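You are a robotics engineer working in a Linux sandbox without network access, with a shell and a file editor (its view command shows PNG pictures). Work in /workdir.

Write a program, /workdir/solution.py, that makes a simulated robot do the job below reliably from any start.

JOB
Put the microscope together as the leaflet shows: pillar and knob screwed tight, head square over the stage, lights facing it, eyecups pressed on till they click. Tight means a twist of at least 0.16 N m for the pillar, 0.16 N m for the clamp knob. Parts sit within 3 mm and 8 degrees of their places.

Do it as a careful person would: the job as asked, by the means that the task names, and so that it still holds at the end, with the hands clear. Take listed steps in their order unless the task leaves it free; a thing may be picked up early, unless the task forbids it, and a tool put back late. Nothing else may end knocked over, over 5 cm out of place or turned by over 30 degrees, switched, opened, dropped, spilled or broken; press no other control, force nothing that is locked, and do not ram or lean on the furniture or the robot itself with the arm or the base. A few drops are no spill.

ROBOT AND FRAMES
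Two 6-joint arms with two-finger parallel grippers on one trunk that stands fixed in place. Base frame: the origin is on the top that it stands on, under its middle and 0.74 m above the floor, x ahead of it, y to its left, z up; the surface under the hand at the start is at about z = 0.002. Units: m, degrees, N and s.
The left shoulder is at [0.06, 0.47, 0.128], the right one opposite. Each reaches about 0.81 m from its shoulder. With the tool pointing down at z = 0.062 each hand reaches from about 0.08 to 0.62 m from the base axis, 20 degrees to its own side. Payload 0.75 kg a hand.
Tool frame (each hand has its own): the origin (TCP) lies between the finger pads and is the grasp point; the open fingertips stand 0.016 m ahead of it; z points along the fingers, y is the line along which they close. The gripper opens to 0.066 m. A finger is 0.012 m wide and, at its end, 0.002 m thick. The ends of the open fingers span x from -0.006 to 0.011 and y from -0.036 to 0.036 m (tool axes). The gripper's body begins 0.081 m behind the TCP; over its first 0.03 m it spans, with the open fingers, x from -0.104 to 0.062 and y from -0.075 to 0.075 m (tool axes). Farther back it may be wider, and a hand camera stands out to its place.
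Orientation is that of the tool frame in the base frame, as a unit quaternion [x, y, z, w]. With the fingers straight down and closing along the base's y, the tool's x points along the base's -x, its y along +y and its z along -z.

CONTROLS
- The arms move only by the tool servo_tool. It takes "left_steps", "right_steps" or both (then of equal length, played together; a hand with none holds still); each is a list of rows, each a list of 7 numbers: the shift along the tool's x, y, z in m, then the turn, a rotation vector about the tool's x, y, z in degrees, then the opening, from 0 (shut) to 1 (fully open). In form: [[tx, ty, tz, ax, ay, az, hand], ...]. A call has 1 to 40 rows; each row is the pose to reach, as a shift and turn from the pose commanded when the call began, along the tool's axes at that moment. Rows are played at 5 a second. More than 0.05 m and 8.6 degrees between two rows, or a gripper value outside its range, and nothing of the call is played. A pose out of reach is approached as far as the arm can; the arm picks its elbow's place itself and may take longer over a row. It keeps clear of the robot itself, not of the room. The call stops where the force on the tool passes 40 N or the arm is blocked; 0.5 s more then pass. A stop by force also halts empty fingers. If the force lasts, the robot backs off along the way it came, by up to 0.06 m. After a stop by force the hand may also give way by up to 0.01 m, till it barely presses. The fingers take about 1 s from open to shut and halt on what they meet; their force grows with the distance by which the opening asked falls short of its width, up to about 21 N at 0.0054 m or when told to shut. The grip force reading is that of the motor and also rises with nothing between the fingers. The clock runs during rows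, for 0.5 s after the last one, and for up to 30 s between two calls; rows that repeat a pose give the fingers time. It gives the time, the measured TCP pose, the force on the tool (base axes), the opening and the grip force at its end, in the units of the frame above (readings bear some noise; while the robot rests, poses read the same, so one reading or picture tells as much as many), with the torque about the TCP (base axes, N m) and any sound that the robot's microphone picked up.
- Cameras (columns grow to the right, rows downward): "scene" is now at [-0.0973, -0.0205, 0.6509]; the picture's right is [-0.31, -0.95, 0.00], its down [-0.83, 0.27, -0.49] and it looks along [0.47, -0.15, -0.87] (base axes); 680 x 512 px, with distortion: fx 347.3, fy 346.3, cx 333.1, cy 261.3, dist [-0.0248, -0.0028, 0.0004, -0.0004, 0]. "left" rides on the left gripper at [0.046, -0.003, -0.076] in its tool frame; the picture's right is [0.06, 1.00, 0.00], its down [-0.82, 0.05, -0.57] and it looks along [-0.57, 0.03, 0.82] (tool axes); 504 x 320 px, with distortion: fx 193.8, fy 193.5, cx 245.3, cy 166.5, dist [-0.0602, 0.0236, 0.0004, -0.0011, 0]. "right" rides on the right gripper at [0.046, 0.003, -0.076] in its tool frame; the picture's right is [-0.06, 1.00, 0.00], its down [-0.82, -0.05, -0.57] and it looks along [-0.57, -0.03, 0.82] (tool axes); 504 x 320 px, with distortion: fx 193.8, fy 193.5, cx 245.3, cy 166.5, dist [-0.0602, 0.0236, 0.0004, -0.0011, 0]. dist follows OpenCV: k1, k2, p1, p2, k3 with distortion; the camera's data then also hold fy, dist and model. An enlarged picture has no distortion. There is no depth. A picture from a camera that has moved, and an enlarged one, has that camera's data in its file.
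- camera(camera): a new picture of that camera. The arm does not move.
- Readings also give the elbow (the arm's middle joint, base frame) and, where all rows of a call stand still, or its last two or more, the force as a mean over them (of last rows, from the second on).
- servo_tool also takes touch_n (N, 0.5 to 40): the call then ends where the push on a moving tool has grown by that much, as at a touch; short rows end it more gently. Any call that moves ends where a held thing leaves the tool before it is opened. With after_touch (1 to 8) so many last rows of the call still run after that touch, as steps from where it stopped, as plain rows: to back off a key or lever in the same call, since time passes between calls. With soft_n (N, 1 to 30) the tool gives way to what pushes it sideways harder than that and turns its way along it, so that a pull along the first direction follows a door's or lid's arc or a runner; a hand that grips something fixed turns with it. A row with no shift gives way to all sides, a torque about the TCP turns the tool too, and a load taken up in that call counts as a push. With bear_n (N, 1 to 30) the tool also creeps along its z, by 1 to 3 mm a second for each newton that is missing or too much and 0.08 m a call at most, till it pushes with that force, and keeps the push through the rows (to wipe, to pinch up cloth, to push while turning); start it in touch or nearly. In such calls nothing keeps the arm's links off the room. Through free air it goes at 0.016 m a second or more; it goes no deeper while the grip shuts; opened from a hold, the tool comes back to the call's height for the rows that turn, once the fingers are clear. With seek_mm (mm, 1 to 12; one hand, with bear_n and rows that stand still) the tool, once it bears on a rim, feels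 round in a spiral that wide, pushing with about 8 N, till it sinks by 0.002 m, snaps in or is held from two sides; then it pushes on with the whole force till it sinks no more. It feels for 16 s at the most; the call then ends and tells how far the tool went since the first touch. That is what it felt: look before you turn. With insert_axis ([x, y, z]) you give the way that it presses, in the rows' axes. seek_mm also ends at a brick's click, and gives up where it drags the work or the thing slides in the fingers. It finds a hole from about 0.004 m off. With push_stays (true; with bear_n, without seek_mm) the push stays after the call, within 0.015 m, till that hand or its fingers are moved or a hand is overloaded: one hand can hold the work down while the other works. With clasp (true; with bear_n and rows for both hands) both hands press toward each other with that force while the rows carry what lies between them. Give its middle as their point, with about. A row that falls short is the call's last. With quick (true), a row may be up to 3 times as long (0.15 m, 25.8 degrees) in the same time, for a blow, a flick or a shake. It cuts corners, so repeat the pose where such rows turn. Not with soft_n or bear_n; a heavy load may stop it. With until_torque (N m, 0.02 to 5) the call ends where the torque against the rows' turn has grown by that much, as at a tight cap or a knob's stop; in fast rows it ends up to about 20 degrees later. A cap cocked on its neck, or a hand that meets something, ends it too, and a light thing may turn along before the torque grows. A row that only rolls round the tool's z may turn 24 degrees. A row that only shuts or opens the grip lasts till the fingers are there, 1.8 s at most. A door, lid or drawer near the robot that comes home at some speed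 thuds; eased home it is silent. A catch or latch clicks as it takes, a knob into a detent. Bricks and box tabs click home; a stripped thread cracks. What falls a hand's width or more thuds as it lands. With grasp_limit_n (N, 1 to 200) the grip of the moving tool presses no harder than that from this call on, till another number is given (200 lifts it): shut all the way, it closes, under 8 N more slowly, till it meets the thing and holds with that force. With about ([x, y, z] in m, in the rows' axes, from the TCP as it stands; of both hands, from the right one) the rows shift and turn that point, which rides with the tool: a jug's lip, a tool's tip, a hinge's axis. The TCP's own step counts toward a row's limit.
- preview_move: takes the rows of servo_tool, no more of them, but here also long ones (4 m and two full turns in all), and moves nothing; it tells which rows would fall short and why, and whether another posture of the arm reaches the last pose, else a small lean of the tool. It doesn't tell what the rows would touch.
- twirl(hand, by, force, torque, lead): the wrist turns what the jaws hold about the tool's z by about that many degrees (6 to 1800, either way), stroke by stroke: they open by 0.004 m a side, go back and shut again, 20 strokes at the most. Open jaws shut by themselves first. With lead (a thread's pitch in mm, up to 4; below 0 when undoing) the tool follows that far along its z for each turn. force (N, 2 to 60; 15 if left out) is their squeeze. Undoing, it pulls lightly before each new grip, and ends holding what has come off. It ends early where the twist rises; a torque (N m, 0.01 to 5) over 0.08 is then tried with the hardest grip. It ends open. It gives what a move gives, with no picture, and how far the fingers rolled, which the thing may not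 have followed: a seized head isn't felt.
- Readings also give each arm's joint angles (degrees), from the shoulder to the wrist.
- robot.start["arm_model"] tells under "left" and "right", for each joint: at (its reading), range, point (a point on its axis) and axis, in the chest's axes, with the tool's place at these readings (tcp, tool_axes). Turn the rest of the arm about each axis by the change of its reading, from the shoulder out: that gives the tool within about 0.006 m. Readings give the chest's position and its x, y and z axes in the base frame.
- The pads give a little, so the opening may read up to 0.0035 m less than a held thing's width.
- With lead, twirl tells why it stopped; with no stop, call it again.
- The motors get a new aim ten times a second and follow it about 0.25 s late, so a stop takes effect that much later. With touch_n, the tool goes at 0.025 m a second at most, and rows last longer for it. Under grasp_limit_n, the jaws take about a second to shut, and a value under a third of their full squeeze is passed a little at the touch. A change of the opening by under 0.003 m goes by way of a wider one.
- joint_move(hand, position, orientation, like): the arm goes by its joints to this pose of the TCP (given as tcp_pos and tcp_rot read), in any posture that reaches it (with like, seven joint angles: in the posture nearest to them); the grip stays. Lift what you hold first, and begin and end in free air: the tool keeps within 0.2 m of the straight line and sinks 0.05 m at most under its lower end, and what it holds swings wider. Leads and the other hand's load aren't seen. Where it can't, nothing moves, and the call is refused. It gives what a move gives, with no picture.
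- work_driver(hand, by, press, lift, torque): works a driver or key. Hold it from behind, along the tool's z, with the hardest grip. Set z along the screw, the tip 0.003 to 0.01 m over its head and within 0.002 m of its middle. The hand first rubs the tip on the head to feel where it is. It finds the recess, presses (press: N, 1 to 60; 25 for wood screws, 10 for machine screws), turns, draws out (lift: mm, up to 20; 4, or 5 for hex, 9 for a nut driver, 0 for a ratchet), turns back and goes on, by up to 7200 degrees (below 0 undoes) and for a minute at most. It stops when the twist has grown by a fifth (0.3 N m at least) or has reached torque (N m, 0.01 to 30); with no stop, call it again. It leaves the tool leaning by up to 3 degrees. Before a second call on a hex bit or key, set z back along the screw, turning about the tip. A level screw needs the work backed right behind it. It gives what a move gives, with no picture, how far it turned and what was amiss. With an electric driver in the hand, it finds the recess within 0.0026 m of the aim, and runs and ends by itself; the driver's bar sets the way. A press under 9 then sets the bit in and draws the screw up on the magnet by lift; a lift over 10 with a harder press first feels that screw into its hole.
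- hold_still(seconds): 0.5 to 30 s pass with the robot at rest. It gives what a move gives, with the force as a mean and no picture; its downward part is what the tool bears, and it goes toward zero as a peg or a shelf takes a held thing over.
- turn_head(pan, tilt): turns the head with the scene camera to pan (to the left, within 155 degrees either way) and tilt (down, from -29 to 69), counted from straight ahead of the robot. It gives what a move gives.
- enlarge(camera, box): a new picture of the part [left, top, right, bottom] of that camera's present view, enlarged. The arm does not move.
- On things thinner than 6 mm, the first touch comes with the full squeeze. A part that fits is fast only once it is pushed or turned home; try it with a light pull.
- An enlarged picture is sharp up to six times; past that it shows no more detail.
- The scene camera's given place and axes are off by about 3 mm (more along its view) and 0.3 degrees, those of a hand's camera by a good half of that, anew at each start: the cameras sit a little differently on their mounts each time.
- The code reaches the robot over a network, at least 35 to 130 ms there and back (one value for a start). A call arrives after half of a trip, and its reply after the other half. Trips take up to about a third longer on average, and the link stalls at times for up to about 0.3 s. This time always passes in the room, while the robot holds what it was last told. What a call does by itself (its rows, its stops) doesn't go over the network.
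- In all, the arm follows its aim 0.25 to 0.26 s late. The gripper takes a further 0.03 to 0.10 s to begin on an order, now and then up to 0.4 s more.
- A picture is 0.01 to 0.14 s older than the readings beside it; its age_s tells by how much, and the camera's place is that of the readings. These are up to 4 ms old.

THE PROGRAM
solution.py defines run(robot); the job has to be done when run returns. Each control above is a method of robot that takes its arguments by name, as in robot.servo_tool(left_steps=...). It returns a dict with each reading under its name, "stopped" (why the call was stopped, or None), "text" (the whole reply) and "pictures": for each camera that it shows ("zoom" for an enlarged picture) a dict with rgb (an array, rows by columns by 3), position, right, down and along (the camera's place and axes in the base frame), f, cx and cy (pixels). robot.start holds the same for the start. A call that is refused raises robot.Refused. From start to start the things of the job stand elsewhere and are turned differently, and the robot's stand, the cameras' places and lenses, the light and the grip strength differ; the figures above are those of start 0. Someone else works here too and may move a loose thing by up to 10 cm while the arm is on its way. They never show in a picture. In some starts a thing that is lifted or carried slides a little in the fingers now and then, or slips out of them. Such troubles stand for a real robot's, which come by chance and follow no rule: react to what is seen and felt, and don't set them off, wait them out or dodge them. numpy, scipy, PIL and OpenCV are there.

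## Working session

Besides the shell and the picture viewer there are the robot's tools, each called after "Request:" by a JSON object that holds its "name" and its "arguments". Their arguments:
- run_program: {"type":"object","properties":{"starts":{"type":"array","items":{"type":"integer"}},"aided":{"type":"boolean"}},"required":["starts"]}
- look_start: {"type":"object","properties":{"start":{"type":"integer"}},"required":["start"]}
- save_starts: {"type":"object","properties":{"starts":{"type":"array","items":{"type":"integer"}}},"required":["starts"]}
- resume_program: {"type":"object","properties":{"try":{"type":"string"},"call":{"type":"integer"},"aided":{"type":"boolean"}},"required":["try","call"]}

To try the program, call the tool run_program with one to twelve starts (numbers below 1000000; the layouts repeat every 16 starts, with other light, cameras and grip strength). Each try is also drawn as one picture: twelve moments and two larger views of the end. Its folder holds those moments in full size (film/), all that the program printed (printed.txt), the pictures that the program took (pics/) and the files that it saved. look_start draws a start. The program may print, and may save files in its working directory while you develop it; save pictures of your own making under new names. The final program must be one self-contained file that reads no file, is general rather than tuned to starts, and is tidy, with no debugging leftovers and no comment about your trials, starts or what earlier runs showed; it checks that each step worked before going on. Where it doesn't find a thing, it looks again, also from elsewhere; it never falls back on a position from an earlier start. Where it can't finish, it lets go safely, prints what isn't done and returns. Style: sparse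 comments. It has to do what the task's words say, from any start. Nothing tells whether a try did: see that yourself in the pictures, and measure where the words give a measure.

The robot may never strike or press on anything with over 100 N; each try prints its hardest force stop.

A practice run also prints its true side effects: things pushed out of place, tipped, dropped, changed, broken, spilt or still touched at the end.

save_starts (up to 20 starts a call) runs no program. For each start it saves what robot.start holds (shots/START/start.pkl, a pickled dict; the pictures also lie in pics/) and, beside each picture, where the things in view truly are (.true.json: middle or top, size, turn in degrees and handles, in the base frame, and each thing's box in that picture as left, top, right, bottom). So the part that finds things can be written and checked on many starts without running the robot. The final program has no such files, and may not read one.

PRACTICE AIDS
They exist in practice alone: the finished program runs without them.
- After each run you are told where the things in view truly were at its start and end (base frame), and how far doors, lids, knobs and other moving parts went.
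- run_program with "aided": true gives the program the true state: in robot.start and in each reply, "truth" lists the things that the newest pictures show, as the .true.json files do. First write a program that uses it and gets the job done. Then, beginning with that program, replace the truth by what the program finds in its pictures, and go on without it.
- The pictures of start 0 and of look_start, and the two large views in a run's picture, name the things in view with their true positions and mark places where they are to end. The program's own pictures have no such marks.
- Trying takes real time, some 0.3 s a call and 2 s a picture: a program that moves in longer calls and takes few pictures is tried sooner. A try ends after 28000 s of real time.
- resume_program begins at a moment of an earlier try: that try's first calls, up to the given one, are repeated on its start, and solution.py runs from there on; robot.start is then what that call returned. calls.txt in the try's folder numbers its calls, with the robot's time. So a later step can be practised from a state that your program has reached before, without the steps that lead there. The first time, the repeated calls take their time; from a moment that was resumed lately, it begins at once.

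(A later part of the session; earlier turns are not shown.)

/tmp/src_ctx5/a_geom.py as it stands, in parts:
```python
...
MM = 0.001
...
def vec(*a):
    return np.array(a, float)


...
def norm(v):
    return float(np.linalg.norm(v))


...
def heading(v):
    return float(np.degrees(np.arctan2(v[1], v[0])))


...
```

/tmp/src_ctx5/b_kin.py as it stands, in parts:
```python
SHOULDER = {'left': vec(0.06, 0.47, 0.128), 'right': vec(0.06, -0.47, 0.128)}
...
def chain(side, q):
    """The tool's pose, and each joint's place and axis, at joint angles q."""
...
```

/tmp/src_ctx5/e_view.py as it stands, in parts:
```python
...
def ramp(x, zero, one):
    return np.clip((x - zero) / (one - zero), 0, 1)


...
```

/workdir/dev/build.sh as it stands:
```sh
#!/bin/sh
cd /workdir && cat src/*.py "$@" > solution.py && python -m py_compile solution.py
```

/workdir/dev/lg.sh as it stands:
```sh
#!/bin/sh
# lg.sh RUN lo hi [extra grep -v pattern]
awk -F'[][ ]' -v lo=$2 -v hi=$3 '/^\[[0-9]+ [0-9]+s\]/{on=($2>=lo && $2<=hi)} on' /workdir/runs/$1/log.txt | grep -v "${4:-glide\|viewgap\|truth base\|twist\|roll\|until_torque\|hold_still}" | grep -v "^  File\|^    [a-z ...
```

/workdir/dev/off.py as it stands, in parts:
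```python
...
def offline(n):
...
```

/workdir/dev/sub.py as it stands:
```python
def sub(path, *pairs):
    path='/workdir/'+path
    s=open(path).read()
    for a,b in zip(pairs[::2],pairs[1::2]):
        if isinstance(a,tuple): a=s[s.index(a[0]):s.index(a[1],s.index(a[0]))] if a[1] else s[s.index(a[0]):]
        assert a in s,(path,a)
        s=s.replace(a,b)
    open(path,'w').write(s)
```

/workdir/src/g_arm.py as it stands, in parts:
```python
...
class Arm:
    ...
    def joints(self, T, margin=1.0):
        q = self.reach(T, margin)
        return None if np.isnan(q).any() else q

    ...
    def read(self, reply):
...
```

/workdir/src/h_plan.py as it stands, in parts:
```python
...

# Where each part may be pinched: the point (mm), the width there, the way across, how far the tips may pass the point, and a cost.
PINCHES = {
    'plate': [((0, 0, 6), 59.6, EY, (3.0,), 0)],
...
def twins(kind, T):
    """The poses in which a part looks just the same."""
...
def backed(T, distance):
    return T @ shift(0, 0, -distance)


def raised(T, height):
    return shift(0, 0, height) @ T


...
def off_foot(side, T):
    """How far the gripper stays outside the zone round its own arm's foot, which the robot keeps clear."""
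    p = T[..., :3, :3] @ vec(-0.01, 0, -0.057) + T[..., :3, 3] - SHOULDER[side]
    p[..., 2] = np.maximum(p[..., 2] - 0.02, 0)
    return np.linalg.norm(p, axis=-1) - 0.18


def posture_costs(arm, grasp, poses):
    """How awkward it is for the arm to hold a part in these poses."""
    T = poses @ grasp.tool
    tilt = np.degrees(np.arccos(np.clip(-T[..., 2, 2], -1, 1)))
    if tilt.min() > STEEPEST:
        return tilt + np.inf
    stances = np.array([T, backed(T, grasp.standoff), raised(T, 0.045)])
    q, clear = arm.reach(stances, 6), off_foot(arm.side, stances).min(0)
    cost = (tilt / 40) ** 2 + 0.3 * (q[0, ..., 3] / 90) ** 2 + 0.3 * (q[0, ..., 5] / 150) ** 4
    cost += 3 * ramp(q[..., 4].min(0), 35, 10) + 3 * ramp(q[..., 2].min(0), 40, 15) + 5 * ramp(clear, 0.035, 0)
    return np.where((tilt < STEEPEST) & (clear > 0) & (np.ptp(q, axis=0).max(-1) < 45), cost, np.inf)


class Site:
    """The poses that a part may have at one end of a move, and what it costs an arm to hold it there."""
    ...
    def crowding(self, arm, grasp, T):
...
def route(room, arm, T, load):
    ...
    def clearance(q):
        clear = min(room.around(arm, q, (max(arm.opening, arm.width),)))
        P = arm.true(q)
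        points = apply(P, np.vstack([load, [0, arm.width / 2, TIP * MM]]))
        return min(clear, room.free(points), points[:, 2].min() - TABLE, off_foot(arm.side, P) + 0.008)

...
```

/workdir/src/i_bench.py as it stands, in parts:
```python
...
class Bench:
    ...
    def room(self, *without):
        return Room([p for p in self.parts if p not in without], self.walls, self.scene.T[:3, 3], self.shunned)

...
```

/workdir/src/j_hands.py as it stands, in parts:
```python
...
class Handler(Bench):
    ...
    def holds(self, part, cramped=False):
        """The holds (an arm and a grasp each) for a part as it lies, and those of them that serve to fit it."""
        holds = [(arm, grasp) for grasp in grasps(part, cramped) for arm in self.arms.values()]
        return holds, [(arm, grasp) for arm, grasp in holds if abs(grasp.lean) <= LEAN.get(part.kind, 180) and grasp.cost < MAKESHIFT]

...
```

```bash
cd /workdir; python - <<'E'
exec(open('/workdir/dev/sub.py').read())
sub('src/h_plan.py',
("    p = T[..., :3, :3] @ vec(-0.01, 0, -0.057)","def posture_costs"),
"""    p = KEPT_CLEAR[:, :3] @ np.swapaxes(T[..., :3, :3], -1, -2) + T[..., None, :3, 3] - SHOULDER[side] * (1, 1, 0)
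    return np.min(np.linalg.norm(np.maximum(np.abs(p) - (0.024, 0.022, 0.036), 0), axis=-1) - KEPT_CLEAR[:, 3], -1)


""",
"\n# Where each part may be pinched","""KEPT_CLEAR = np.array([(2, s * 34, -11, 108) for s in (1, -1)] + [(-3, s * 32, -80, 136) for s in (1, -1)] + [(-96, 0, -105, 108)]) * MM

# Where each part may be pinched""",
"5 * ramp(clear, 0.035, 0)","6 * ramp(clear, 0.025, -0.005) ** 2",
"(clear > 0)","(clear > -0.005)",
"off_foot(arm.side, P) + 0.008","off_foot(arm.side, P) + 0.006")
E
cat > /tmp/t4.py <<'E'
exec(open('/workdir/dev/off.py').read())
np.set_printoptions(precision=0,suppress=True,linewidth=200)
for q in ([-34,-1.4,157.7,65.5,53.3,-145.6],[-44.2,-8.7,155.4,53.5,61.6,-138.9],[-49.6,-11.8,154,47.8,67.8,-136.8],[53.9,-18.3,156.5,-33.9,38.7,-77.1],[-3.8,-13.5,148.7,14.5,45,-100.6]):
    print(q,off_foot('right',chain('right',vec(*q))[0]))
for n in 12,0,11:
    b=offline(n)
    head=next(p for p in b.parts if p.kind=='head'); print(n,head.middle*1000,heading(head.T[:3,0]))
    site=Site(b.room(head),head,twins('head',head.T))
    for arm,g in b.holds(head,True)[0]+b.holds(head)[0]:
        if arm.side=='right' and g.opening>g.width+0.0095 and g.closing.sum()>0:
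            for T in site.poses:
                P=T@g.tool; o=off_foot('right',np.array([P,backed(P,g.standoff),raised(P,.045)]))
                if o.min()>-0.015 and arm.joints(P) is not None: print(' ',g.lean,g.closing,o*1000,arm.joints(P),site.crowding(arm,g,P))
E
python /tmp/t4.py
```

```text
[-34, -1.4, 157.7, 65.5, 53.3, -145.6] 0.0063086543973591425
[-44.2, -8.7, 155.4, 53.5, 61.6, -138.9] 0.0044746957116997
[-49.6, -11.8, 154, 47.8, 67.8, -136.8] 0.0037084153940274145
[53.9, -18.3, 156.5, -33.9, 38.7, -77.1] -0.0008887205576166846
[-3.8, -13.5, 148.7, 14.5, 45, -100.6] 0.02494634551942307
12 [ 182. -364.   53.] -138.0109883171437
  -30 [0. 1. 0.] [ 8. 34. 45.] [ 38. -61. 166.   3.  45.  -5.] inf
  -15 [0. 1. 0.] [28. 50. 50.] [ 40. -45. 157.   1.  53.  -2.] inf
  0 [0. 1. 0.] [33. 63. 55.] [ 41. -31. 149.   0.  62.  -1.] 0.4
  15 [0. 1. 0.] [38. 82. 59.] [ 41. -18. 141.  -0.  72.  -1.] 0.4
  30 [0. 1. 0.] [ 42. 105.  62.] [ 41.  -6. 134.  -0.  82.  -1.] 0.0
  45 [0. 1. 0.] [ 45. 118.  65.] [ 41.   6. 127.  -0.  92.  -1.] 0.0
  60 [0. 1. 0.] [ 48. 124.  65.] [ 41.  17. 122.  -0. 101.  -0.] inf
  75 [0. 1. 0.] [ 49. 117.  65.] [ 41.  27. 117.  -0. 110.  -0.] inf
  90 [0. 1. 0.] [ 48. 115.  64.] [ 42.  37. 115.  -1. 118.  -0.] inf
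  -37.5 [0. 1. 0.] [-3. 24. 35.] [ 36. -70. 170.   5.  42.  -8.] inf
  -30.0 [0. 1. 0.] [ 8. 34. 45.] [ 38. -61. 166.   3.  45.  -5.] inf
  -22.5 [0. 1. 0.] [18. 42. 48.] [ 40. -53. 161.   1.  49.  -3.] inf
  -15.0 [0. 1. 0.] [28. 50. 50.] [ 40. -45. 157.   1.  53.  -2.] inf
  -7.5 [0. 1. 0.] [31. 57. 53.] [ 40. -38. 153.   0.  58.  -2.] 0.8449220601692533
  0.0 [0. 1. 0.] [33. 63. 55.] [ 41. -31. 149.   0.  62.  -1.] 0.4
  7.5 [0. 1. 0.] [36. 73. 57.] [ 41. -25. 145.  -0.  67.  -1.] 0.4
  15.0 [0. 1. 0.] [38. 82. 59.] [ 41. -18. 141.  -0.  72.  -1.] 0.4
  22.5 [0. 1. 0.] [40. 93. 61.] [ 41. -12. 137.  -0.  77.  -1.] 0.2
  30.0 [0. 1. 0.] [ 42. 105.  62.] [ 41.  -6. 134.  -0.  82.  -1.] 0.0
  37.5 [0. 1. 0.] [ 44. 112.  64.] [ 41.   0. 130.  -0.  87.  -1.] 0.0
  45.0 [0. 1. 0.] [ 45. 118.  65.] [ 41.   6. 127.  -0.  92.  -1.] 0.0
  52.5 [0. 1. 0.] [ 47. 122.  65.] [ 41.  12. 124.  -0.  97.  -0.] 0.2250979286028463
  60.0 [0. 1. 0.] [ 48. 124.  65.] [ 41.  17. 122.  -0. 101.  -0.] inf
  67.5 [0. 1. 0.] [ 48. 124.  66.] [ 41.  22. 119.  -0. 106.  -0.] inf
  75.0 [0. 1. 0.] [ 49. 117.  65.] [ 41.  27. 117.  -0. 110.  -0.] inf
  82.5 [0. 1. 0.] [ 49. 117.  65.] [ 41.  32. 116.  -1. 114.  -0.] inf
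  90.0 [0. 1. 0.] [ 48. 115.  64.] [ 42.  37. 115.  -1. 118.  -0.] inf
0 [ 147. -321.   52.] 162.12883990780142
  -90 [0. 1. 0.] [10. 48. 28.] [  17.   31.  131.   36.  104. -170.] inf
  -90 [0. 1. 0.] [-7. 18. 11.] [118.  29. 143. -45.  96. 174.] inf
  -75 [0. 1. 0.] [11. 52. 31.] [  17.   20.  133.   34.   97. -165.] 0.0
  -75 [0. 1. 0.] [-0. 24. 24.] [117.  15. 145. -44.  89. 166.] 0.0
  -60 [0. 1. 0.] [12. 63. 34.] [  20.    8.  136.   32.   89. -159.] 0.0
  -60 [0. 1. 0.] [ 6. 37. 28.] [113.   1. 147. -42.  82. 156.] 0.4
  -45 [0. 1. 0.] [13. 65. 36.] [  25.   -3.  139.   29.   81. -152.] 0.0
  -45 [0. 1. 0.] [ 7. 46. 31.] [105. -12. 149. -38.  75. 144.] 0.6000000000000001
  -30 [0. 1. 0.] [13. 62. 37.] [  32.  -14.  142.   24.   73. -141.] 0.0
  -30 [0. 1. 0.] [ 9. 50. 33.] [ 94. -22. 149. -30.  68. 127.] 0.8
  -15 [0. 1. 0.] [13. 53. 37.] [  44.  -23.  145.   14.   66. -125.] 0.0
  -15 [0. 1. 0.] [10. 46. 35.] [ 78. -28. 149. -17.  62. 104.] 0.6000000000000001
  0 [0. 1. 0.] [12. 46. 37.] [  60.  -29.  147.   -0.   61. -102.] 0.4
  0 [0. 1. 0.] [12. 45. 37.] [ 60. -28. 147.  -0.  61.  78.] 0.4
  15 [0. 1. 0.] [11. 47. 36.] [ 78. -28. 149. -17.  62. -76.] 0.6000000000000001
  15 [0. 1. 0.] [13. 53. 37.] [ 44. -23. 145.  14.  66.  55.] 0.0
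  30 [0. 1. 0.] [10. 50. 35.] [ 94. -22. 149. -30.  68. -53.] 0.8
  30 [0. 1. 0.] [13. 62. 37.] [ 32. -14. 142.  23.  73.  39.] 0.0
  45 [0. 1. 0.] [ 8. 47. 32.] [106. -12. 149. -38.  75. -36.] 0.6000000000000001
  45 [0. 1. 0.] [13. 65. 36.] [ 24.  -3. 139.  29.  81.  28.] 0.0
  60 [0. 1. 0.] [ 5. 38. 30.] [113.   1. 147. -42.  82. -23.] 0.0
  60 [0. 1. 0.] [13. 63. 35.] [ 20.   8. 136.  32.  89.  21.] 0.0
  75 [0. 1. 0.] [-3. 25. 20.] [117.  15. 145. -44.  89. -14.] inf
  75 [0. 1. 0.] [12. 53. 33.] [ 17.  20. 133.  34.  97.  15.] inf
  90 [0. 1. 0.] [-9. 18.  8.] [118.  29. 143. -45.  96.  -6.] inf
  90 [0. 1. 0.] [11. 49. 30.] [ 17.  32. 131.  36. 104.  10.] inf
  -90.0 [0. 1. 0.] [10. 48. 28.] [  17.   31.  131.   36.  104. -170.] inf
  -90.0 [0. 1. 0.] [-7. 18. 11.] [118.  29. 143. -45.  96. 174.] inf
  -82.5 [0. 1. 0.] [11. 51. 30.] [  17.   26.  132.   35.  101. -167.] 2.515109242596994
  -82.5 [0. 1. 0.] [-4. 21. 17.] [117.  22. 144. -44.  93. 170.] 0.7249703530999136
  -75.0 [0. 1. 0.] [11. 52. 31.] [  17.   20.  133.   34.   97. -165.] 0.0
  -75.0 [0. 1. 0.] [-0. 24. 24.] [117.  15. 145. -44.  89. 166.] 0.0
  -67.5 [0. 1. 0.] [12. 60. 32.] [  18.   14.  135.   33.   93. -162.] 0.0
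  -67.5 [0. 1. 0.] [ 3. 31. 26.] [115.   8. 147. -43.  86. 162.] 0.4
  -60.0 [0. 1. 0.] [12. 63. 34.] [  20.    8.  136.   32.   89. -159.] 0.0
  -60.0 [0. 1. 0.] [ 6. 37. 28.] [113.   1. 147. -42.  82. 156.] 0.4
  -52.5 [0. 1. 0.] [13. 64. 35.] [  22.    2.  138.   31.   85. -156.] 0.0
  -52.5 [0. 1. 0.] [ 6. 42. 29.] [110.  -6. 148. -40.  79. 151.] 0.6000000000000001
  -45.0 [0. 1. 0.] [13. 65. 36.] [  25.   -3.  139.   29.   81. -152.] 0.0
  -45.0 [0. 1. 0.] [ 7. 46. 31.] [105. -12. 149. -38.  75. 144.] 0.6000000000000001
  -37.5 [0. 1. 0.] [13. 64. 36.] [  28.   -9.  141.   27.   77. -147.] 0.0
  -37.5 [0. 1. 0.] [ 8. 48. 32.] [100. -17. 149. -35.  72. 136.] 0.8
  -30.0 [0. 1. 0.] [13. 62. 37.] [  32.  -14.  142.   24.   73. -141.] 0.0
  -30.0 [0. 1. 0.] [ 9. 50. 33.] [ 94. -22. 149. -30.  68. 127.] 0.8
  -22.5 [0. 1. 0.] [13. 57. 37.] [  37.  -19.  144.   20.   70. -134.] 0.0
  -22.5 [0. 1. 0.] [10. 48. 34.] [ 86. -26. 149. -24.  65. 116.] 0.8
  -15.0 [0. 1. 0.] [13. 53. 37.] [  44.  -23.  145.   14.   66. -125.] 0.0
  -15.0 [0. 1. 0.] [10. 46. 35.] [ 78. -28. 149. -17.  62. 104.] 0.6000000000000001
  -7.5 [0. 1. 0.] [13. 49. 37.] [  51.  -26.  146.    8.   63. -114.] 0.4
  -7.5 [0. 1. 0.] [11. 46. 36.] [ 69. -29. 148.  -9.  61.  91.] 0.6000000000000001
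  0.0 [0. 1. 0.] [12. 46. 37.] [  60.  -29.  147.   -0.   61. -102.] 0.4
  0.0 [0. 1. 0.] [12. 45. 37.] [ 60. -28. 147.  -0.  61.  78.] 0.4
  7.5 [0. 1. 0.] [12. 46. 37.] [ 69. -29. 148.  -9.  61. -89.] 0.6000004007661339
  7.5 [0. 1. 0.] [12. 49. 37.] [ 51. -26. 146.   8.  63.  65.] 0.0
  15.0 [0. 1. 0.] [11. 47. 36.] [ 78. -28. 149. -17.  62. -76.] 0.6000000000000001
  15.0 [0. 1. 0.] [13. 53. 37.] [ 44. -23. 145.  14.  66.  55.] 0.0
  22.5 [0. 1. 0.] [11. 49. 36.] [ 87. -26. 149. -24.  65. -63.] 0.8
  22.5 [0. 1. 0.] [13. 57. 37.] [ 37. -19. 144.  20.  70.  46.] 0.0
  30.0 [0. 1. 0.] [10. 50. 35.] [ 94. -22. 149. -30.  68. -53.] 0.8
  30.0 [0. 1. 0.] [13. 62. 37.] [ 32. -14. 142.  23.  73.  39.] 0.0
  37.5 [0. 1. 0.] [ 9. 49. 34.] [100. -17. 149. -34.  72. -44.] 0.8
  37.5 [0. 1. 0.] [13. 64. 37.] [ 28.  -9. 141.  26.  77.  33.] 0.0
  45.0 [0. 1. 0.] [ 8. 47. 32.] [106. -12. 149. -38.  75. -36.] 0.6000000000000001
  45.0 [0. 1. 0.] [13. 65. 36.] [ 24.  -3. 139.  29.  81.  28.] 0.0
  52.5 [0. 1. 0.] [ 8. 43. 31.] [110.  -5. 148. -40.  79. -29.] 0.6000000000000001
  52.5 [0. 1. 0.] [13. 65. 36.] [ 22.   2. 138.  31.  85.  24.] 0.0
  60.0 [0. 1. 0.] [ 5. 38. 30.] [113.   1. 147. -42.  82. -23.] 0.0
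  60.0 [0. 1. 0.] [13. 63. 35.] [ 20.   8. 136.  32.  89.  21.] 0.0
  67.5 [0. 1. 0.] [ 1. 33. 26.] [115.   8. 147. -43.  86. -18.] inf
  67.5 [0. 1. 0.] [12. 61. 34.] [ 18.  14. 135.  33.  93.  18.] inf
  75.0 [0. 1. 0.] [-3. 25. 20.] [117.  15. 145. -44.  89. -14.] inf
  75.0 [0. 1. 0.] [12. 53. 33.] [ 17.  20. 133.  34.  97.  15.] inf
  82.5 [0. 1. 0.] [-6. 22. 14.] [117.  22. 144. -44.  93. -10.] inf
  82.5 [0. 1. 0.] [11. 51. 31.] [ 17.  26. 132.  35. 101.  12.] inf
  90.0 [0. 1. 0.] [-9. 18.  8.] [118.  29. 143. -45.  96.  -6.] inf
  90.0 [0. 1. 0.] [11. 49. 30.] [ 17.  32. 131.  36. 104.  10.] inf
11 [ 195. -353.   53.] 163.86668917016047
  -90 [0. 1. 0.] [29. 85. 45.] [  10.   33.  122.   28.  110. -169.] inf
  -75 [0. 1. 0.] [29. 88. 47.] [  11.   22.  125.   26.  102. -166.] 0.22426287061964661
  -60 [0. 1. 0.] [29. 96. 49.] [  12.   12.  129.   24.   94. -163.] 0.0
  -45 [0. 1. 0.] [29. 93. 49.] [  16.    1.  133.   21.   85. -158.] 0.0
  -45 [0. 1. 0.] [-5. 23. 30.] [ 95. -20. 157. -47.  71. 139.] inf
  -30 [0. 1. 0.] [27. 83. 49.] [  21.  -11.  138.   17.   76. -151.] 0.0
  -30 [0. 1. 0.] [ 8. 36. 36.] [ 80. -30. 155. -37.  63. 115.] inf
  -15 [0. 1. 0.] [25. 66. 47.] [  30.  -21.  143.   10.   67. -139.] 0.0
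  -15 [0. 1. 0.] [16. 43. 40.] [ 60. -33. 152. -20.  58.  87.] 2.511457878737849
  0 [0. 1. 0.] [22. 52. 45.] [  43.  -29.  147.   -2.   60. -120.] 0.4
  0 [0. 1. 0.] [19. 50. 43.] [ 43. -29. 147.  -2.  60.  60.] 0.0
  15 [0. 1. 0.] [18. 45. 42.] [ 61. -33. 152. -20.  58. -93.] 2.5852814833589024
  15 [0. 1. 0.] [23. 65. 46.] [ 30. -21. 142.  10.  67.  41.] 0.0
  30 [0. 1. 0.] [ 5. 38. 38.] [ 80. -30. 155. -37.  63. -64.] inf
  30 [0. 1. 0.] [26. 82. 48.] [ 21. -10. 138.  17.  76.  29.] 0.0
  45 [0. 1. 0.] [-9. 25. 26.] [ 95. -20. 157. -47.  71. -41.] inf
  45 [0. 1. 0.] [28. 92. 49.] [ 16.   1. 133.  21.  85.  22.] 0.0
  60 [0. 1. 0.] [29. 95. 49.] [ 12.  12. 129.  24.  94.  17.] 7.910533102338884e-07
  75 [0. 1. 0.] [30. 88. 48.] [ 10.  23. 125.  26. 102.  14.] inf
  90 [0. 1. 0.] [29. 85. 46.] [ 10.  33. 122.  28. 110.  11.] inf
  -90.0 [0. 1. 0.] [29. 85. 45.] [  10.   33.  122.   28.  110. -169.] inf
  -82.5 [0. 1. 0.] [29. 87. 46.] [  10.   28.  123.   27.  106. -168.] 2.0452347663285337
  -75.0 [0. 1. 0.] [29. 88. 47.] [  11.   22.  125.   26.  102. -166.] 0.22426287061964661
  -67.5 [0. 1. 0.] [30. 95. 48.] [  11.   17.  127.   25.   98. -165.] 0.0034250033669243098
  -60.0 [0. 1. 0.] [29. 96. 49.] [  12.   12.  129.   24.   94. -163.] 0.0
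  -52.5 [0. 1. 0.] [29. 95. 49.] [  14.    6.  131.   23.   89. -161.] 0.0
  -52.5 [0. 1. 0.] [-12.  15.  22.] [101. -13. 158. -49.  75. 148.] inf
  -45.0 [0. 1. 0.] [29. 93. 49.] [  16.    1.  133.   21.   85. -158.] 0.0
  -45.0 [0. 1. 0.] [-5. 23. 30.] [ 95. -20. 157. -47.  71. 139.] inf
  -37.5 [0. 1. 0.] [28. 89. 49.] [  18.   -5.  135.   20.   80. -155.] 0.0
  -37.5 [0. 1. 0.] [ 1. 29. 34.] [ 88. -26. 156. -43.  67. 128.] inf
  -30.0 [0. 1. 0.] [27. 83. 49.] [  21.  -11.  138.   17.   76. -151.] 0.0
  -30.0 [0. 1. 0.] [ 8. 36. 36.] [ 80. -30. 155. -37.  63. 115.] inf
  -22.5 [0. 1. 0.] [26. 74. 48.] [  25.  -16.  140.   14.   71. -146.] 0.0
  -22.5 [0. 1. 0.] [14. 39. 38.] [ 70. -32. 154. -29.  60. 102.] inf
  -15.0 [0. 1. 0.] [25. 66. 47.] [  30.  -21.  143.   10.   67. -139.] 0.0
  -15.0 [0. 1. 0.] [16. 43. 40.] [ 60. -33. 152. -20.  58.  87.] 2.511457878737849
  -7.5 [0. 1. 0.] [23. 59. 46.] [  36.  -25.  145.    5.   63. -131.] 0.0
  -7.5 [0. 1. 0.] [18. 47. 42.] [ 51. -31. 150. -10.  58.  72.] 0.849005705595361
  0.0 [0. 1. 0.] [22. 52. 45.] [  43.  -29.  147.   -2.   60. -120.] 0.4
  0.0 [0. 1. 0.] [19. 50. 43.] [ 43. -29. 147.  -2.  60.  60.] 0.0
  7.5 [0. 1. 0.] [20. 48. 44.] [  51.  -32.  150.  -10.   58. -107.] 1.0988131553624343
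  7.5 [0. 1. 0.] [21. 57. 45.] [ 35. -25. 145.   5.  63.  49.] 0.0
  15.0 [0. 1. 0.] [18. 45. 42.] [ 61. -33. 152. -20.  58. -93.] 2.5852814833589024
  15.0 [0. 1. 0.] [23. 65. 46.] [ 30. -21. 142.  10.  67.  41.] 0.0
  22.5 [0. 1. 0.] [11. 41. 40.] [ 70. -32. 154. -29.  60. -78.] inf
  22.5 [0. 1. 0.] [24. 74. 47.] [ 25. -16. 140.  14.  71.  34.] 0.0
  30.0 [0. 1. 0.] [ 5. 38. 38.] [ 80. -30. 155. -37.  63. -64.] inf
  30.0 [0. 1. 0.] [26. 82. 48.] [ 21. -10. 138.  17.  76.  29.] 0.0
  37.5 [0. 1. 0.] [-2. 31. 33.] [ 88. -25. 156. -43.  67. -52.] inf
  37.5 [0. 1. 0.] [27. 88. 49.] [ 18.  -5. 135.  20.  80.  25.] 0.0
  45.0 [0. 1. 0.] [-9. 25. 26.] [ 95. -20. 157. -47.  71. -41.] inf
  45.0 [0. 1. 0.] [28. 92. 49.] [ 16.   1. 133.  21.  85.  22.] 0.0
  52.5 [0. 1. 0.] [28. 94. 49.] [ 14.   6. 131.  23.  89.  19.] 0.0
  60.0 [0. 1. 0.] [29. 95. 49.] [ 12.  12. 129.  24.  94.  17.] 7.910533102338884e-07
  67.5 [0. 1. 0.] [29. 95. 49.] [ 11.  17. 127.  25.  98.  15.] 1.2445727217328209
  75.0 [0. 1. 0.] [30. 88. 48.] [ 10.  23. 125.  26. 102.  14.] inf
  82.5 [0. 1. 0.] [30. 87. 48.] [ 10.  28. 123.  27. 106.  12.] inf
  90.0 [0. 1. 0.] [29. 85. 46.] [ 10.  33. 122.  28. 110.  11.] inf
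```

```bash
cd /workdir; dev/build.sh dev/hook.py
```

```text
(no output)
```

Request:
{"name": "run_program", "arguments": {"starts": [16,23,17,41]}}

```text
start 16: the program ran to its end; ended at 946 s after 628 calls; force stops 0; side effects: none; picture: runs/028_start16/film.png
truly, at the start (base frame, m): microscope base middle [0.345, -0.195, 0.019], turned -90.0 degrees; gooseneck light middle [0.256, -0.064, 0.011], turned 39.0 degrees; gooseneck light middle [0.307, -0.017, 0.015], turned 171.0 degrees; stage plate middle [0.093, -0.092, 0.004], turned 170.0 degrees; focus bracket middle [0.333, -0.456, 0.025], turned 123.0 degrees; microscope head middle [0.15, -0.322, 0.052], turned 162.0 degrees; eyepiece middle [0.456, -0.302, 0.022], turned 15.0 degrees; eyepiece middle [0.56, -0.412, 0.022], turned 26.0 degrees; pillar middle [0.299, -0.092, 0.076], turned -88.0 degrees; clamp knob middle [0.371, 0.036, 0.014], turned -83.0 degrees; eyecup middle [0.447, 0.041, 0.012], turned -33.0 degrees; eyecup middle [0.238, 0.095, 0.012], turned -125.0 degrees; keypad middle [0.308, 0.54, 0.015], turned -87.0 degrees; back cover middle [0.452, 0.34, 0.008], turned -2.0 degrees; leaflet middle [0.631, 0.42, 0.135], turned -90.0 degrees; earpiece middle [0.354, 0.311, 0.015], turned -90.0 degrees
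truly, at the end (base frame, m): microscope base middle [0.345, -0.195, 0.019], turned -90.0 degrees; gooseneck light middle [0.377, -0.339, 0.01], turned -88.0 degrees; gooseneck light middle [0.31, -0.241, 0.057], turned 91.0 degrees; stage plate middle [0.31, -0.195, 0.025], turned 70.0 degrees; focus bracket middle [0.455, -0.42, 0.025], turned 90.0 degrees; microscope head middle [0.256, -0.36, 0.054], turned -150.0 degrees; eyepiece middle [0.456, -0.302, 0.022], turned 15.0 degrees; eyepiece middle [0.56, -0.412, 0.022], turned 26.0 degrees; pillar middle [0.117, -0.16, 0.074], turned -109.0 degrees; clamp knob middle [0.136, 0.041, 0.012], turned -136.0 degrees; eyecup middle [0.447, 0.041, 0.012], turned -33.0 degrees; eyecup middle [0.238, 0.095, 0.012], turned -125.0 degrees; keypad middle [0.308, 0.54, 0.015], turned -87.0 degrees; torch module middle [0.26, 0.313, 0.016], turned -90.0 degrees; black patch lead middle [0.336, -0.635, 0.003]; earpiece middle [0.354, 0.311, 0.015], turned -90.0 degrees
Setback: no way was found to bring the light to its place.
Setback: no way was found to bring the light to its place.
Setback: no way was found to bring the light to its place.
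Setback: no way was found to bring the light to its place.
Setback: no way was found to bring the light to its place.
Setback: no way was found to bring the light to its place.
Setback: no way was found to bring the light to its place.
Setback: no way was found to bring the light to its place.
Setback: no way was found to bring the light to its place.
Setback: no way was found to bring the light to its place.
Setback: no way was found to bring the light to its place.
Setback: no way was found to bring the light to its place.
Setback: no way was found to bring the light to its place.
Setback: no way was found to bring the light to its place.
Setback: no way was found to bring the light to its place.
Not fitted: light, pillar, bracket, knob, head, eyepiece, eyepiece, eyecup, eyecup.

start 23: the program ran to its end; ended at 1013 s after 737 calls; force stops 0; side effects: none; picture: runs/028_start23/film.png
truly, at the start (base frame, m): microscope base middle [0.345, -0.195, 0.019], turned -90.0 degrees; gooseneck light middle [0.311, 0.098, 0.013], turned 177.0 degrees; gooseneck light middle [0.245, 0.191, 0.01], turned 38.0 degrees; stage plate middle [0.281, 0.099, 0.006], turned -105.0 degrees; focus bracket middle [0.385, -0.46, 0.025], turned 96.0 degrees; microscope head middle [0.301, -0.35, 0.054], turned -141.0 degrees; eyepiece middle [0.405, 0.034, 0.022], turned 10.0 degrees; eyepiece middle [0.491, -0.231, 0.022], turned -103.0 degrees; pillar middle [0.428, -0.085, 0.076], turned -117.0 degrees; clamp knob middle [0.135, 0.075, 0.012], turned 171.0 degrees; eyecup middle [0.466, -0.002, 0.012], turned -15.0 degrees; eyecup middle [0.395, 0.109, 0.011], turned 41.0 degrees; phone camera middle [0.361, 0.204, 0.016], turned -93.0 degrees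; earphone jack middle [0.315, 0.206, 0.016], turned -93.0 degrees; peg rack middle [0.335, -0.045, 0.013], turned -90.0 degrees; sim card middle [0.268, 0.221, 0.013], turned -93.0 degrees
truly, at the end (base frame, m): microscope base middle [0.345, -0.197, 0.019], turned -92.0 degrees; gooseneck light middle [0.311, -0.151, 0.057], turned -91.0 degrees; gooseneck light middle [0.309, -0.242, 0.057], turned 91.0 degrees; stage plate middle [0.31, -0.197, 0.025], turned 55.0 degrees; focus bracket middle [0.352, -0.197, 0.141], turned -92.0 degrees; microscope head middle [0.31, -0.197, 0.159], turned 87.0 degrees; eyepiece middle [0.307, -0.228, 0.211], turned -161.0 degrees; eyepiece middle [0.31, -0.166, 0.211], turned -84.0 degrees; pillar middle [0.407, -0.199, 0.098], turned 36.0 degrees; clamp knob middle [0.407, -0.199, 0.176], turned -49.0 degrees; eyecup middle [0.31, -0.166, 0.234], turned -81.0 degrees; eyecup middle [0.306, -0.228, 0.234], turned 105.0 degrees; keypad middle [0.308, 0.54, 0.015], turned -87.0 degrees; torch module middle [0.275, 0.348, 0.016], turned -93.0 degrees; black patch lead middle [0.336, -0.635, 0.003]; display middle [0.308, 0.62, 0.015], turned -94.0 degrees
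Setback: the left arm does not reach.
The microscope is put together.

start 17: the program ran to its end; ended at 401 s after 335 calls; force stops 0; side effects: none; picture: runs/028_start17/film.png
truly, at the start (base frame, m): microscope base middle [0.297, -0.187, 0.019], turned 91.0 degrees; gooseneck light middle [0.348, -0.005, 0.009], turned 14.0 degrees; gooseneck light middle [0.308, 0.096, 0.008], turned 72.0 degrees; stage plate middle [0.097, -0.048, 0.004], turned 169.0 degrees; focus bracket middle [0.447, -0.479, 0.025], turned -55.0 degrees; microscope head middle [0.214, -0.362, 0.054], turned -3.0 degrees; eyepiece middle [0.453, -0.154, 0.022], turned -67.0 degrees; eyepiece middle [0.41, -0.298, 0.022], turned -154.0 degrees; pillar middle [0.086, -0.066, 0.082], turned -10.0 degrees; clamp knob middle [0.385, 0.044, 0.014], turned -95.0 degrees; eyecup middle [0.456, -0.369, 0.012], turned 153.0 degrees; eyecup middle [0.446, 0.037, 0.012], turned 147.0 degrees; peg rack middle [0.353, -0.055, 0.013], turned -91.0 degrees; phone camera middle [0.354, 0.175, 0.016], turned -90.0 degrees; earphone jack middle [0.308, 0.175, 0.016], turned -90.0 degrees; sim card middle [0.26, 0.187, 0.013], turned -90.0 degrees
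truly, at the end (base frame, m): microscope base middle [0.297, -0.187, 0.019], turned 91.0 degrees; gooseneck light middle [0.348, -0.005, 0.009], turned 14.0 degrees; gooseneck light middle [0.308, 0.096, 0.008], turned 72.0 degrees; stage plate middle [0.041, -0.003, 0.004], turned 171.0 degrees; focus bracket middle [0.447, -0.479, 0.025], turned -55.0 degrees; microscope head middle [0.214, -0.362, 0.054], turned -3.0 degrees; eyepiece middle [0.453, -0.154, 0.022], turned -67.0 degrees; eyepiece middle [0.41, -0.298, 0.022], turned -154.0 degrees; pillar middle [0.095, -0.244, 0.074], turned 17.0 degrees; clamp knob middle [0.385, 0.044, 0.014], turned -95.0 degrees; eyecup middle [0.456, -0.369, 0.012], turned 153.0 degrees; eyecup middle [0.446, 0.037, 0.012], turned 147.0 degrees; keypad middle [0.308, 0.54, 0.015], turned -87.0 degrees; black patch lead middle [0.336, -0.635, 0.003]; torch module middle [0.26, 0.313, 0.016], turned -90.0 degrees; earpiece middle [0.354, 0.311, 0.015], turned -90.0 degrees
Setback: the plate is not where it was.
Setback: the plate is not where it was.
Setback: the plate is nowhere to be seen.
Setback: the plate cannot be taken.
Setback: the plate cannot be taken.
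Setback: the plate cannot be taken.
Setback: the plate cannot be taken.
Setback: the plate cannot be taken.
Setback: the plate cannot be taken.
Setback: the plate cannot be taken.
Setback: the plate cannot be taken.
Setback: the plate cannot be taken.
Setback: the plate cannot be taken.
Setback: the plate cannot be taken.
Setback: the plate cannot be taken.
Not fitted: plate, light, light, pillar, bracket, knob, head, eyepiece, eyepiece, eyecup, eyecup.

start 41: the program ran to its end; ended at 1045 s after 730 calls; force stops 0; side effects: none; picture: runs/028_start41/film.png
truly, at the start (base frame, m): microscope base middle [0.31, -0.181, 0.019], turned -100.0 degrees; gooseneck light middle [0.216, 0.007, 0.009], turned -58.0 degrees; gooseneck light middle [0.5, -0.018, 0.01], turned -14.0 degrees; stage plate middle [0.131, 0.005, 0.004], turned -110.0 degrees; focus bracket middle [0.381, -0.435, 0.025], turned 75.0 degrees; microscope head middle [0.172, -0.342, 0.052], turned -20.0 degrees; eyepiece middle [0.22, -0.431, 0.022], turned -146.0 degrees; eyepiece middle [0.275, -0.34, 0.022], turned 31.0 degrees; pillar middle [0.458, 0.046, 0.076], turned 157.0 degrees; clamp knob middle [0.339, 0.044, 0.014], turned 161.0 degrees; eyecup middle [0.337, -0.307, 0.012], turned -101.0 degrees; eyecup middle [0.476, -0.304, 0.012], turned -156.0 degrees; keypad middle [0.308, 0.54, 0.015], turned -87.0 degrees; back cover middle [0.452, 0.34, 0.008], turned -2.0 degrees; earpiece middle [0.354, 0.311, 0.015], turned -90.0 degrees; display middle [0.308, 0.62, 0.015], turned -94.0 degrees
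truly, at the end (base frame, m): microscope base middle [0.31, -0.183, 0.019], turned -102.0 degrees; gooseneck light middle [0.285, -0.131, 0.057], turned -103.0 degrees; gooseneck light middle [0.267, -0.22, 0.057], turned 79.0 degrees; stage plate middle [0.276, -0.176, 0.025], turned -99.0 degrees; focus bracket middle [0.317, -0.183, 0.141], turned -103.0 degrees; microscope head middle [0.276, -0.175, 0.159], turned 77.0 degrees; eyepiece middle [0.268, -0.204, 0.211], turned -136.0 degrees; eyepiece middle [0.282, -0.144, 0.211], turned 149.0 degrees; pillar middle [0.371, -0.195, 0.098], turned -88.0 degrees; clamp knob middle [0.371, -0.195, 0.176], turned -127.0 degrees; eyecup middle [0.268, -0.204, 0.234], turned 26.0 degrees; eyecup middle [0.281, -0.144, 0.234], turned -158.0 degrees; torch module middle [0.26, 0.313, 0.016], turned -90.0 degrees; black patch lead middle [0.336, -0.635, 0.003]; earpiece middle [0.354, 0.311, 0.015], turned -90.0 degrees; round loudspeaker middle [0.308, 0.269, 0.016], turned -90.0 degrees
Setback: the left arm was stopped: stopped in row 1 (left hand): the held thing left the tool; the commanded pose is now the measured one.
Setback: the left arm was stopped: stopped in row 8 (left hand): the held thing left the tool; the commanded pose is now the measured one.
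The microscope is put together.
```

```bash
cd /workdir; W=250 dev/lg.sh 028_start16 0 470 "glide\|truth\|twist\|roll\|hold_still\|look\|before lower\|servo_tool\|lower\|set_down"; W=250 dev/lg.sh 028_start17 0 200 "glide\|truth\|twist\|roll\|hold_still\|before lower\|servo_tool\|lower\|set_down"
```

```text
[15 5s] survey missing [] cpu 30
[15 5s] ==== STEP plate
[15 5s] plan plate at [ 94.7 -92.4   5.1] cost 2.61 direct True right lean 7.5 depth 3.0 open 66 q [ 81.6  18.4 107.4   6.4  58.7  52.6] -> [ 43.5  10.5 114.5   8.4  51.7 113.4] end [ 313.3 -195.5   22.7] 
[18 42s] calibrate right [-1.2 -0.6  0.5  2.9 -1.1 -2.6] [-0.  -2.5 -1.1] eye [ 45.6   3.  -74.1] 
[33 57s] pick plate width 58.1 of 59.6 
[52 77s] fasten ('plate', array([ 0.6, -0.2, -2.5]), array([0.7, 0. ]), []) 
[52 77s] ==== STEP light
[57 85s] inspect None 
[57 85s] plan light at [309.2 -17.1  14.6] cost 12.18 direct False left lean 60.0 depth 2.5 open 32 q [-55.4  32.8  85.3 -28.9  43.8  61.5] -> [-75.1  25.3  96.5 -15.2  71.4 136.8] end [85.8 88.3  8.7] cpu 10
[61 104s] calibrate left [ 1.5  0.8 -0.8  0.1  3.9  3.5] [ 3.7 -0.9  1.7] eye [ 46.8  -2.  -75. ] 
[75 120s] pick light width 14.6 of 15.6 cpu 4
[96 140s] ==== STEP light
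[96 140s] plan light at [118.8  79.4   7. ] cost 6.49 direct False right lean -52.5 depth 4.5 open 32 q [73.1 42.4 74.1 38.6 64.3 83.1] -> [  13.     6.6  137.4   68.5   57.2 -132.9] end [ 313.  -249.4   23.8] cpu 15
[112 180s] pick light width 14.4 of 15.6 
[132 205s] ==== STEP light
[132 205s] plan light at [ 304.4 -249.4   55.4] cost 0.37 direct True right lean 7.5 depth 7.0 open 32 q [ 39.6   8.7 113.1   2.2  64.9  40.3] -> [ 38.8   2.  121.5   4.5  52.7 126.1] end [ 313.2 -249.7   23.9] cpu 3
[144 226s] pick light width 14.4 of 15.6 
[163 246s] fasten ('light', array([-0.3, -0. , -0.5]), array([0.3, 0.3]), []) 
[163 246s] ==== STEP light
[163 246s] aside pillar at [302.  -92.4  74.8] right lean 15.0 depth 13.0 open 46 q [57.3 32.3 71.1 -0.7 92.5  7.9] -> [ 73.1   5.5 112.2   8.   74.7  40.5] end [ 120. -160.    2.] 
[177 268s] pick pillar width 29.1 of 30.0 cpu 3
[192 284s] ==== STEP light
[196 288s] inspect None 
[196 288s] plan light at [257.8 -64.7  11.4] cost inf direct True none 
[196 288s] aside light at [257.8 -64.7  11.4] none 
[196 288s] aside light at [257.8 -64.7  11.4] right lean -90 depth 2.5 open 26 q [ 68.8  28.4  89.6  -2.6  63.1 120.9] -> [  2.1  20.1 103.2  -1.4  63.6  14.4] end [ 444.9 -461.7   13.3] cpu 16
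[207 323s] pick light width 8.6 of 9.5 
[227 342s] ==== STEP light
[227 342s] plan light at [ 480.7 -459.4    8. ] cost inf direct True none cpu 10
[227 342s] aside knob at [373.6  35.9  12.6] left lean 15.0 depth 10.0 open 49 q [-51.   48.4  53.7 -13.4  82.  -58.9] -> [-78.1  32.1  83.7  -8.2  72.7 -32.5] end [140.  40.   2.] cpu 4
[242 374s] pick knob width 32.5 of 33.2 
[261 390s] ==== STEP light
[261 390s] plan light at [ 480.7 -459.4    8. ] cost inf direct True none cpu 10
[261 390s] aside light at [ 480.7 -459.4    8. ] right lean -82.5 depth 4.5 open 32 q [ 0.6 24.8 96.8 -0.6 66.6 13.3] -> [ 24.4  -2.9 137.6   0.9  52.9  21.7] end [ 246.2 -369.9    9.8] cpu 4
[274 420s] pick light width 14.8 of 15.6 
[290 437s] ==== STEP light
[290 437s] plan light at [ 279.8 -360.2    8.2] cost inf direct True none cpu 9
[290 437s] aside bracket at [ 335.6 -456.6   23.4] right lean 0.0 depth 10.0 open 48 q [  1.   -7.5 138.3  -3.4  49.7 -29.9] -> [  9.1  12.7 111.6  -3.2  56.5  10.9] end [ 501.5 -420.     2. ] 
[302 460s] pick bracket width 31.3 of 31.6 
[319 476s] ==== STEP light
[319 476s] plan light at [ 279.8 -360.2    8.2] cost inf direct True none cpu 10
[319 476s] aside light at [ 279.8 -360.2    8.2] right lean -90.0 depth 4.5 open 32 q [ 26.8  -6.1 141.2  -3.2  46.4  26.4] -> [ 17.2  -6.4 141.2  -3.4  46.2 -72.3] end [ 289.6 -433.9    9.8] cpu 3
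[331 502s] pick light width 14.5 of 15.6 
[346 517s] ==== STEP light
[346 517s] plan light at [ 279.4 -401.8    7.6] cost inf direct True none cpu 9
[346 517s] aside head at [ 152.6 -322.5   52. ] right lean 7.5 depth 6.5 open 66 q [ 51.4 -25.2 145.4   5.   63.6  67.2] -> [ 25.4   6.3 112.4  -3.5  69.5  -2.7] end [ 360. -340.    2.] 
[358 545s] pick head width 54.8 of 55.0 
[375 562s] ==== STEP light
[375 562s] plan light at [ 279.4 -401.8    7.6] cost inf direct True none cpu 8
[375 562s] aside light at [ 279.4 -401.8    7.6] right lean 112.5 depth 4.5 open 32 q [ -3.8  -4.7 144.1  27.9  47.9  64.2] -> [-15.    3.8 132.6  14.   62.2  34.3] end [ 305.4 -504.4    9.8] 
[387 588s] pick light width 14.6 of 15.6 
[403 603s] ==== STEP light
[403 603s] plan light at [ 278.5 -477.5    7.5] cost inf direct True none cpu 9
[403 603s] aside head at [ 357.8 -339.8   52.2] right lean 7.5 depth 6.5 open 66 q [ 25.4   6.2 112.7  -3.9  69.8  -2.5] -> [ 30.4 -10.7 132.4  -3.2  67.1   2.2] end [ 260. -360.    2.] 
[414 628s] pick head width 55.0 of 55.0 
[429 642s] ==== STEP light
[429 642s] plan light at [ 278.5 -477.5    7.5] cost inf direct True none cpu 10
[429 642s] aside light at [ 278.5 -477.5    7.5] right lean 97.5 depth 4.5 open 32 q [ -6.3  -4.  139.4   4.2  50.3  48.4] -> [ 22.8  17.1 109.1  -0.2  61.8  20.8] end [ 413.8 -330.1    9.8] cpu 11
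[440 677s] pick light width 14.4 of 15.6 
[456 694s] ==== STEP light
[456 694s] plan light at [ 379.9 -339.9    7.9] cost inf direct True none cpu 8
[456 694s] aside eyepiece at [ 458.8 -302.2   20.6] right lean 0.0 depth 6.0 open 45 q [23.4 23.6 94.5 -1.6 64.1 35.9] -> [ -5.4  -8.7 139.   -3.3  50.6  -3.5] end [ 300. -500.    2.] 
[456 694s] RECOVER Trouble('no way was found to bring the light to its place') 
[15 9s] survey missing [] cpu 28
[15 9s] ==== STEP plate
[15 9s] aside pillar at [ 91.3 -63.3  75. ] right lean 7.5 depth 13.0 open 46 q [ 82.2  12.6 101.4   7.5  63.6 105.3] -> [ 73.8 -15.4 134.8   8.1  63.   70. ] end [ 100. -240.    2.] cpu 3
[18 45s] calibrate right [ 0.1  0.3 -0.5 -0.8 -0.2 -4.4] [ 1.5 -0.1  0.5] eye [ 45.5   2.6 -73.7] 
[25 52s]   look r hand [1. 2. 3.] [ 0.2 -0.1  0.2] | pillar q=0.92 [-1.2  0.3  0.5] [ 0.   0.2 -0. ]
[28 55s]   look r hand [-1.5  0.3 -3. ] [-0.2 -0.5 -0. ] | pillar q=0.81 [-0.5 -0.   1.4] [0.  0.1 0. ]
[31 60s] pick pillar width 29.0 of 30.0 
[37 64s]   look r hand [-0.  -1.1 -0.1] [ 0.2  0.3 -0. ] | pillar q=0.67 [ 0.4  0.6 -2. ] [-0.8 -0.4 -0.3]
[46 75s]   look r hand [ 1.2  0.1 -0.2] [-0.1 -0.1 -0.2] | pillar q=0.93 [ 0.3 -0.9 -0.2] [-0.1 -0.3  0. ]
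[46 75s] ==== STEP plate
[46 75s] plan plate at [ 99.4 -44.3   5. ] cost 2.69 direct True right lean 7.5 depth 3.0 open 66 q [81.9 25.6 95.5  7.4 64.2 59. ] -> [45.2 20.6 99.1  2.8 68.2 18.2] end [ 336.1 -182.6   22.7] 
[51 81s] RECOVER Lost('the plate is not where it was') 
[67 93s] review missing ['plate'] cpu 9
[67 93s] ==== STEP plate
[79 122s] calibrate left [-0.5  0.2 -0.1  3.3  0.9  2.7] [ 0.4 -0.3  0.1] eye [ 46.2  -2.5 -73.9] 
[93 143s] search missing [] cpu 15
[93 143s] ==== STEP plate
[93 143s] plan plate at [42.1 -1.9  5. ] cost inf direct True none 
[93 143s] aside eyepiece at [ 456.7 -150.3   20.6] right lean 7.5 depth 6.0 open 45 q [ 40.4  41.7  63.1  -2.8  83.1 -31.8] -> [76.  45.1 56.5  3.1 86.3 20.3] end [180.  40.   2.] 
[97 158s] RECOVER Lost('the plate is not where it was') 
[113 168s] review missing ['plate'] cpu 9
[113 168s] ==== STEP plate
[150 228s] RECOVER Trouble('the plate is nowhere to be seen') 
           ~~~~~~~~~~~^^^^^^^^^^^^^^^
[164 239s] review missing ['plate'] cpu 5
[164 239s] ==== STEP plate
```

```bash
cd /workdir; ls runs/028_start17/map* | head -5; python - <<'E'
import cv2,numpy as np
a=[cv2.imread(f'/workdir/runs/028_start17/{n}.jpg') for n in ('map0015','map0067')]
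cv2.imwrite('/tmp/a.png',np.hstack(a))
E
cat dev/looks.py
```

```text
runs/028_start17/map0015.jpg
runs/028_start17/map0067.jpg
runs/028_start17/map0093.jpg
runs/028_start17/map0113.jpg
runs/028_start17/map0164.jpg
import sys,glob,cv2,re,os,numpy as np
if os.path.exists('/tmp/a.png'): os.remove('/tmp/a.png')
d=sys.argv[1]; num=lambda f:int(re.findall(r'look(\d+)',f)[0])
fs=sorted(glob.glob(f'/workdir/runs/{d}/look*.jpg'))
if ',' in sys.argv[2]: fs=[f for f in fs if num(f) in eval(sys.argv[2])]
else: fs=[f for f in fs if int(sys.argv[2])<=num(f)<=int(sys.argv[-1])]
ims=[cv2.putText(cv2.imread(f),str(num(f)),(5,20),0,.7,(0,0,255),2) for f in fs]
W=max(i.shape[1] for i in ims)
cv2.imwrite('/tmp/a.png',np.vstack([np.pad(i,((0,0),(0,W-i.shape[1]),(0,0))) for i in ims]))
```

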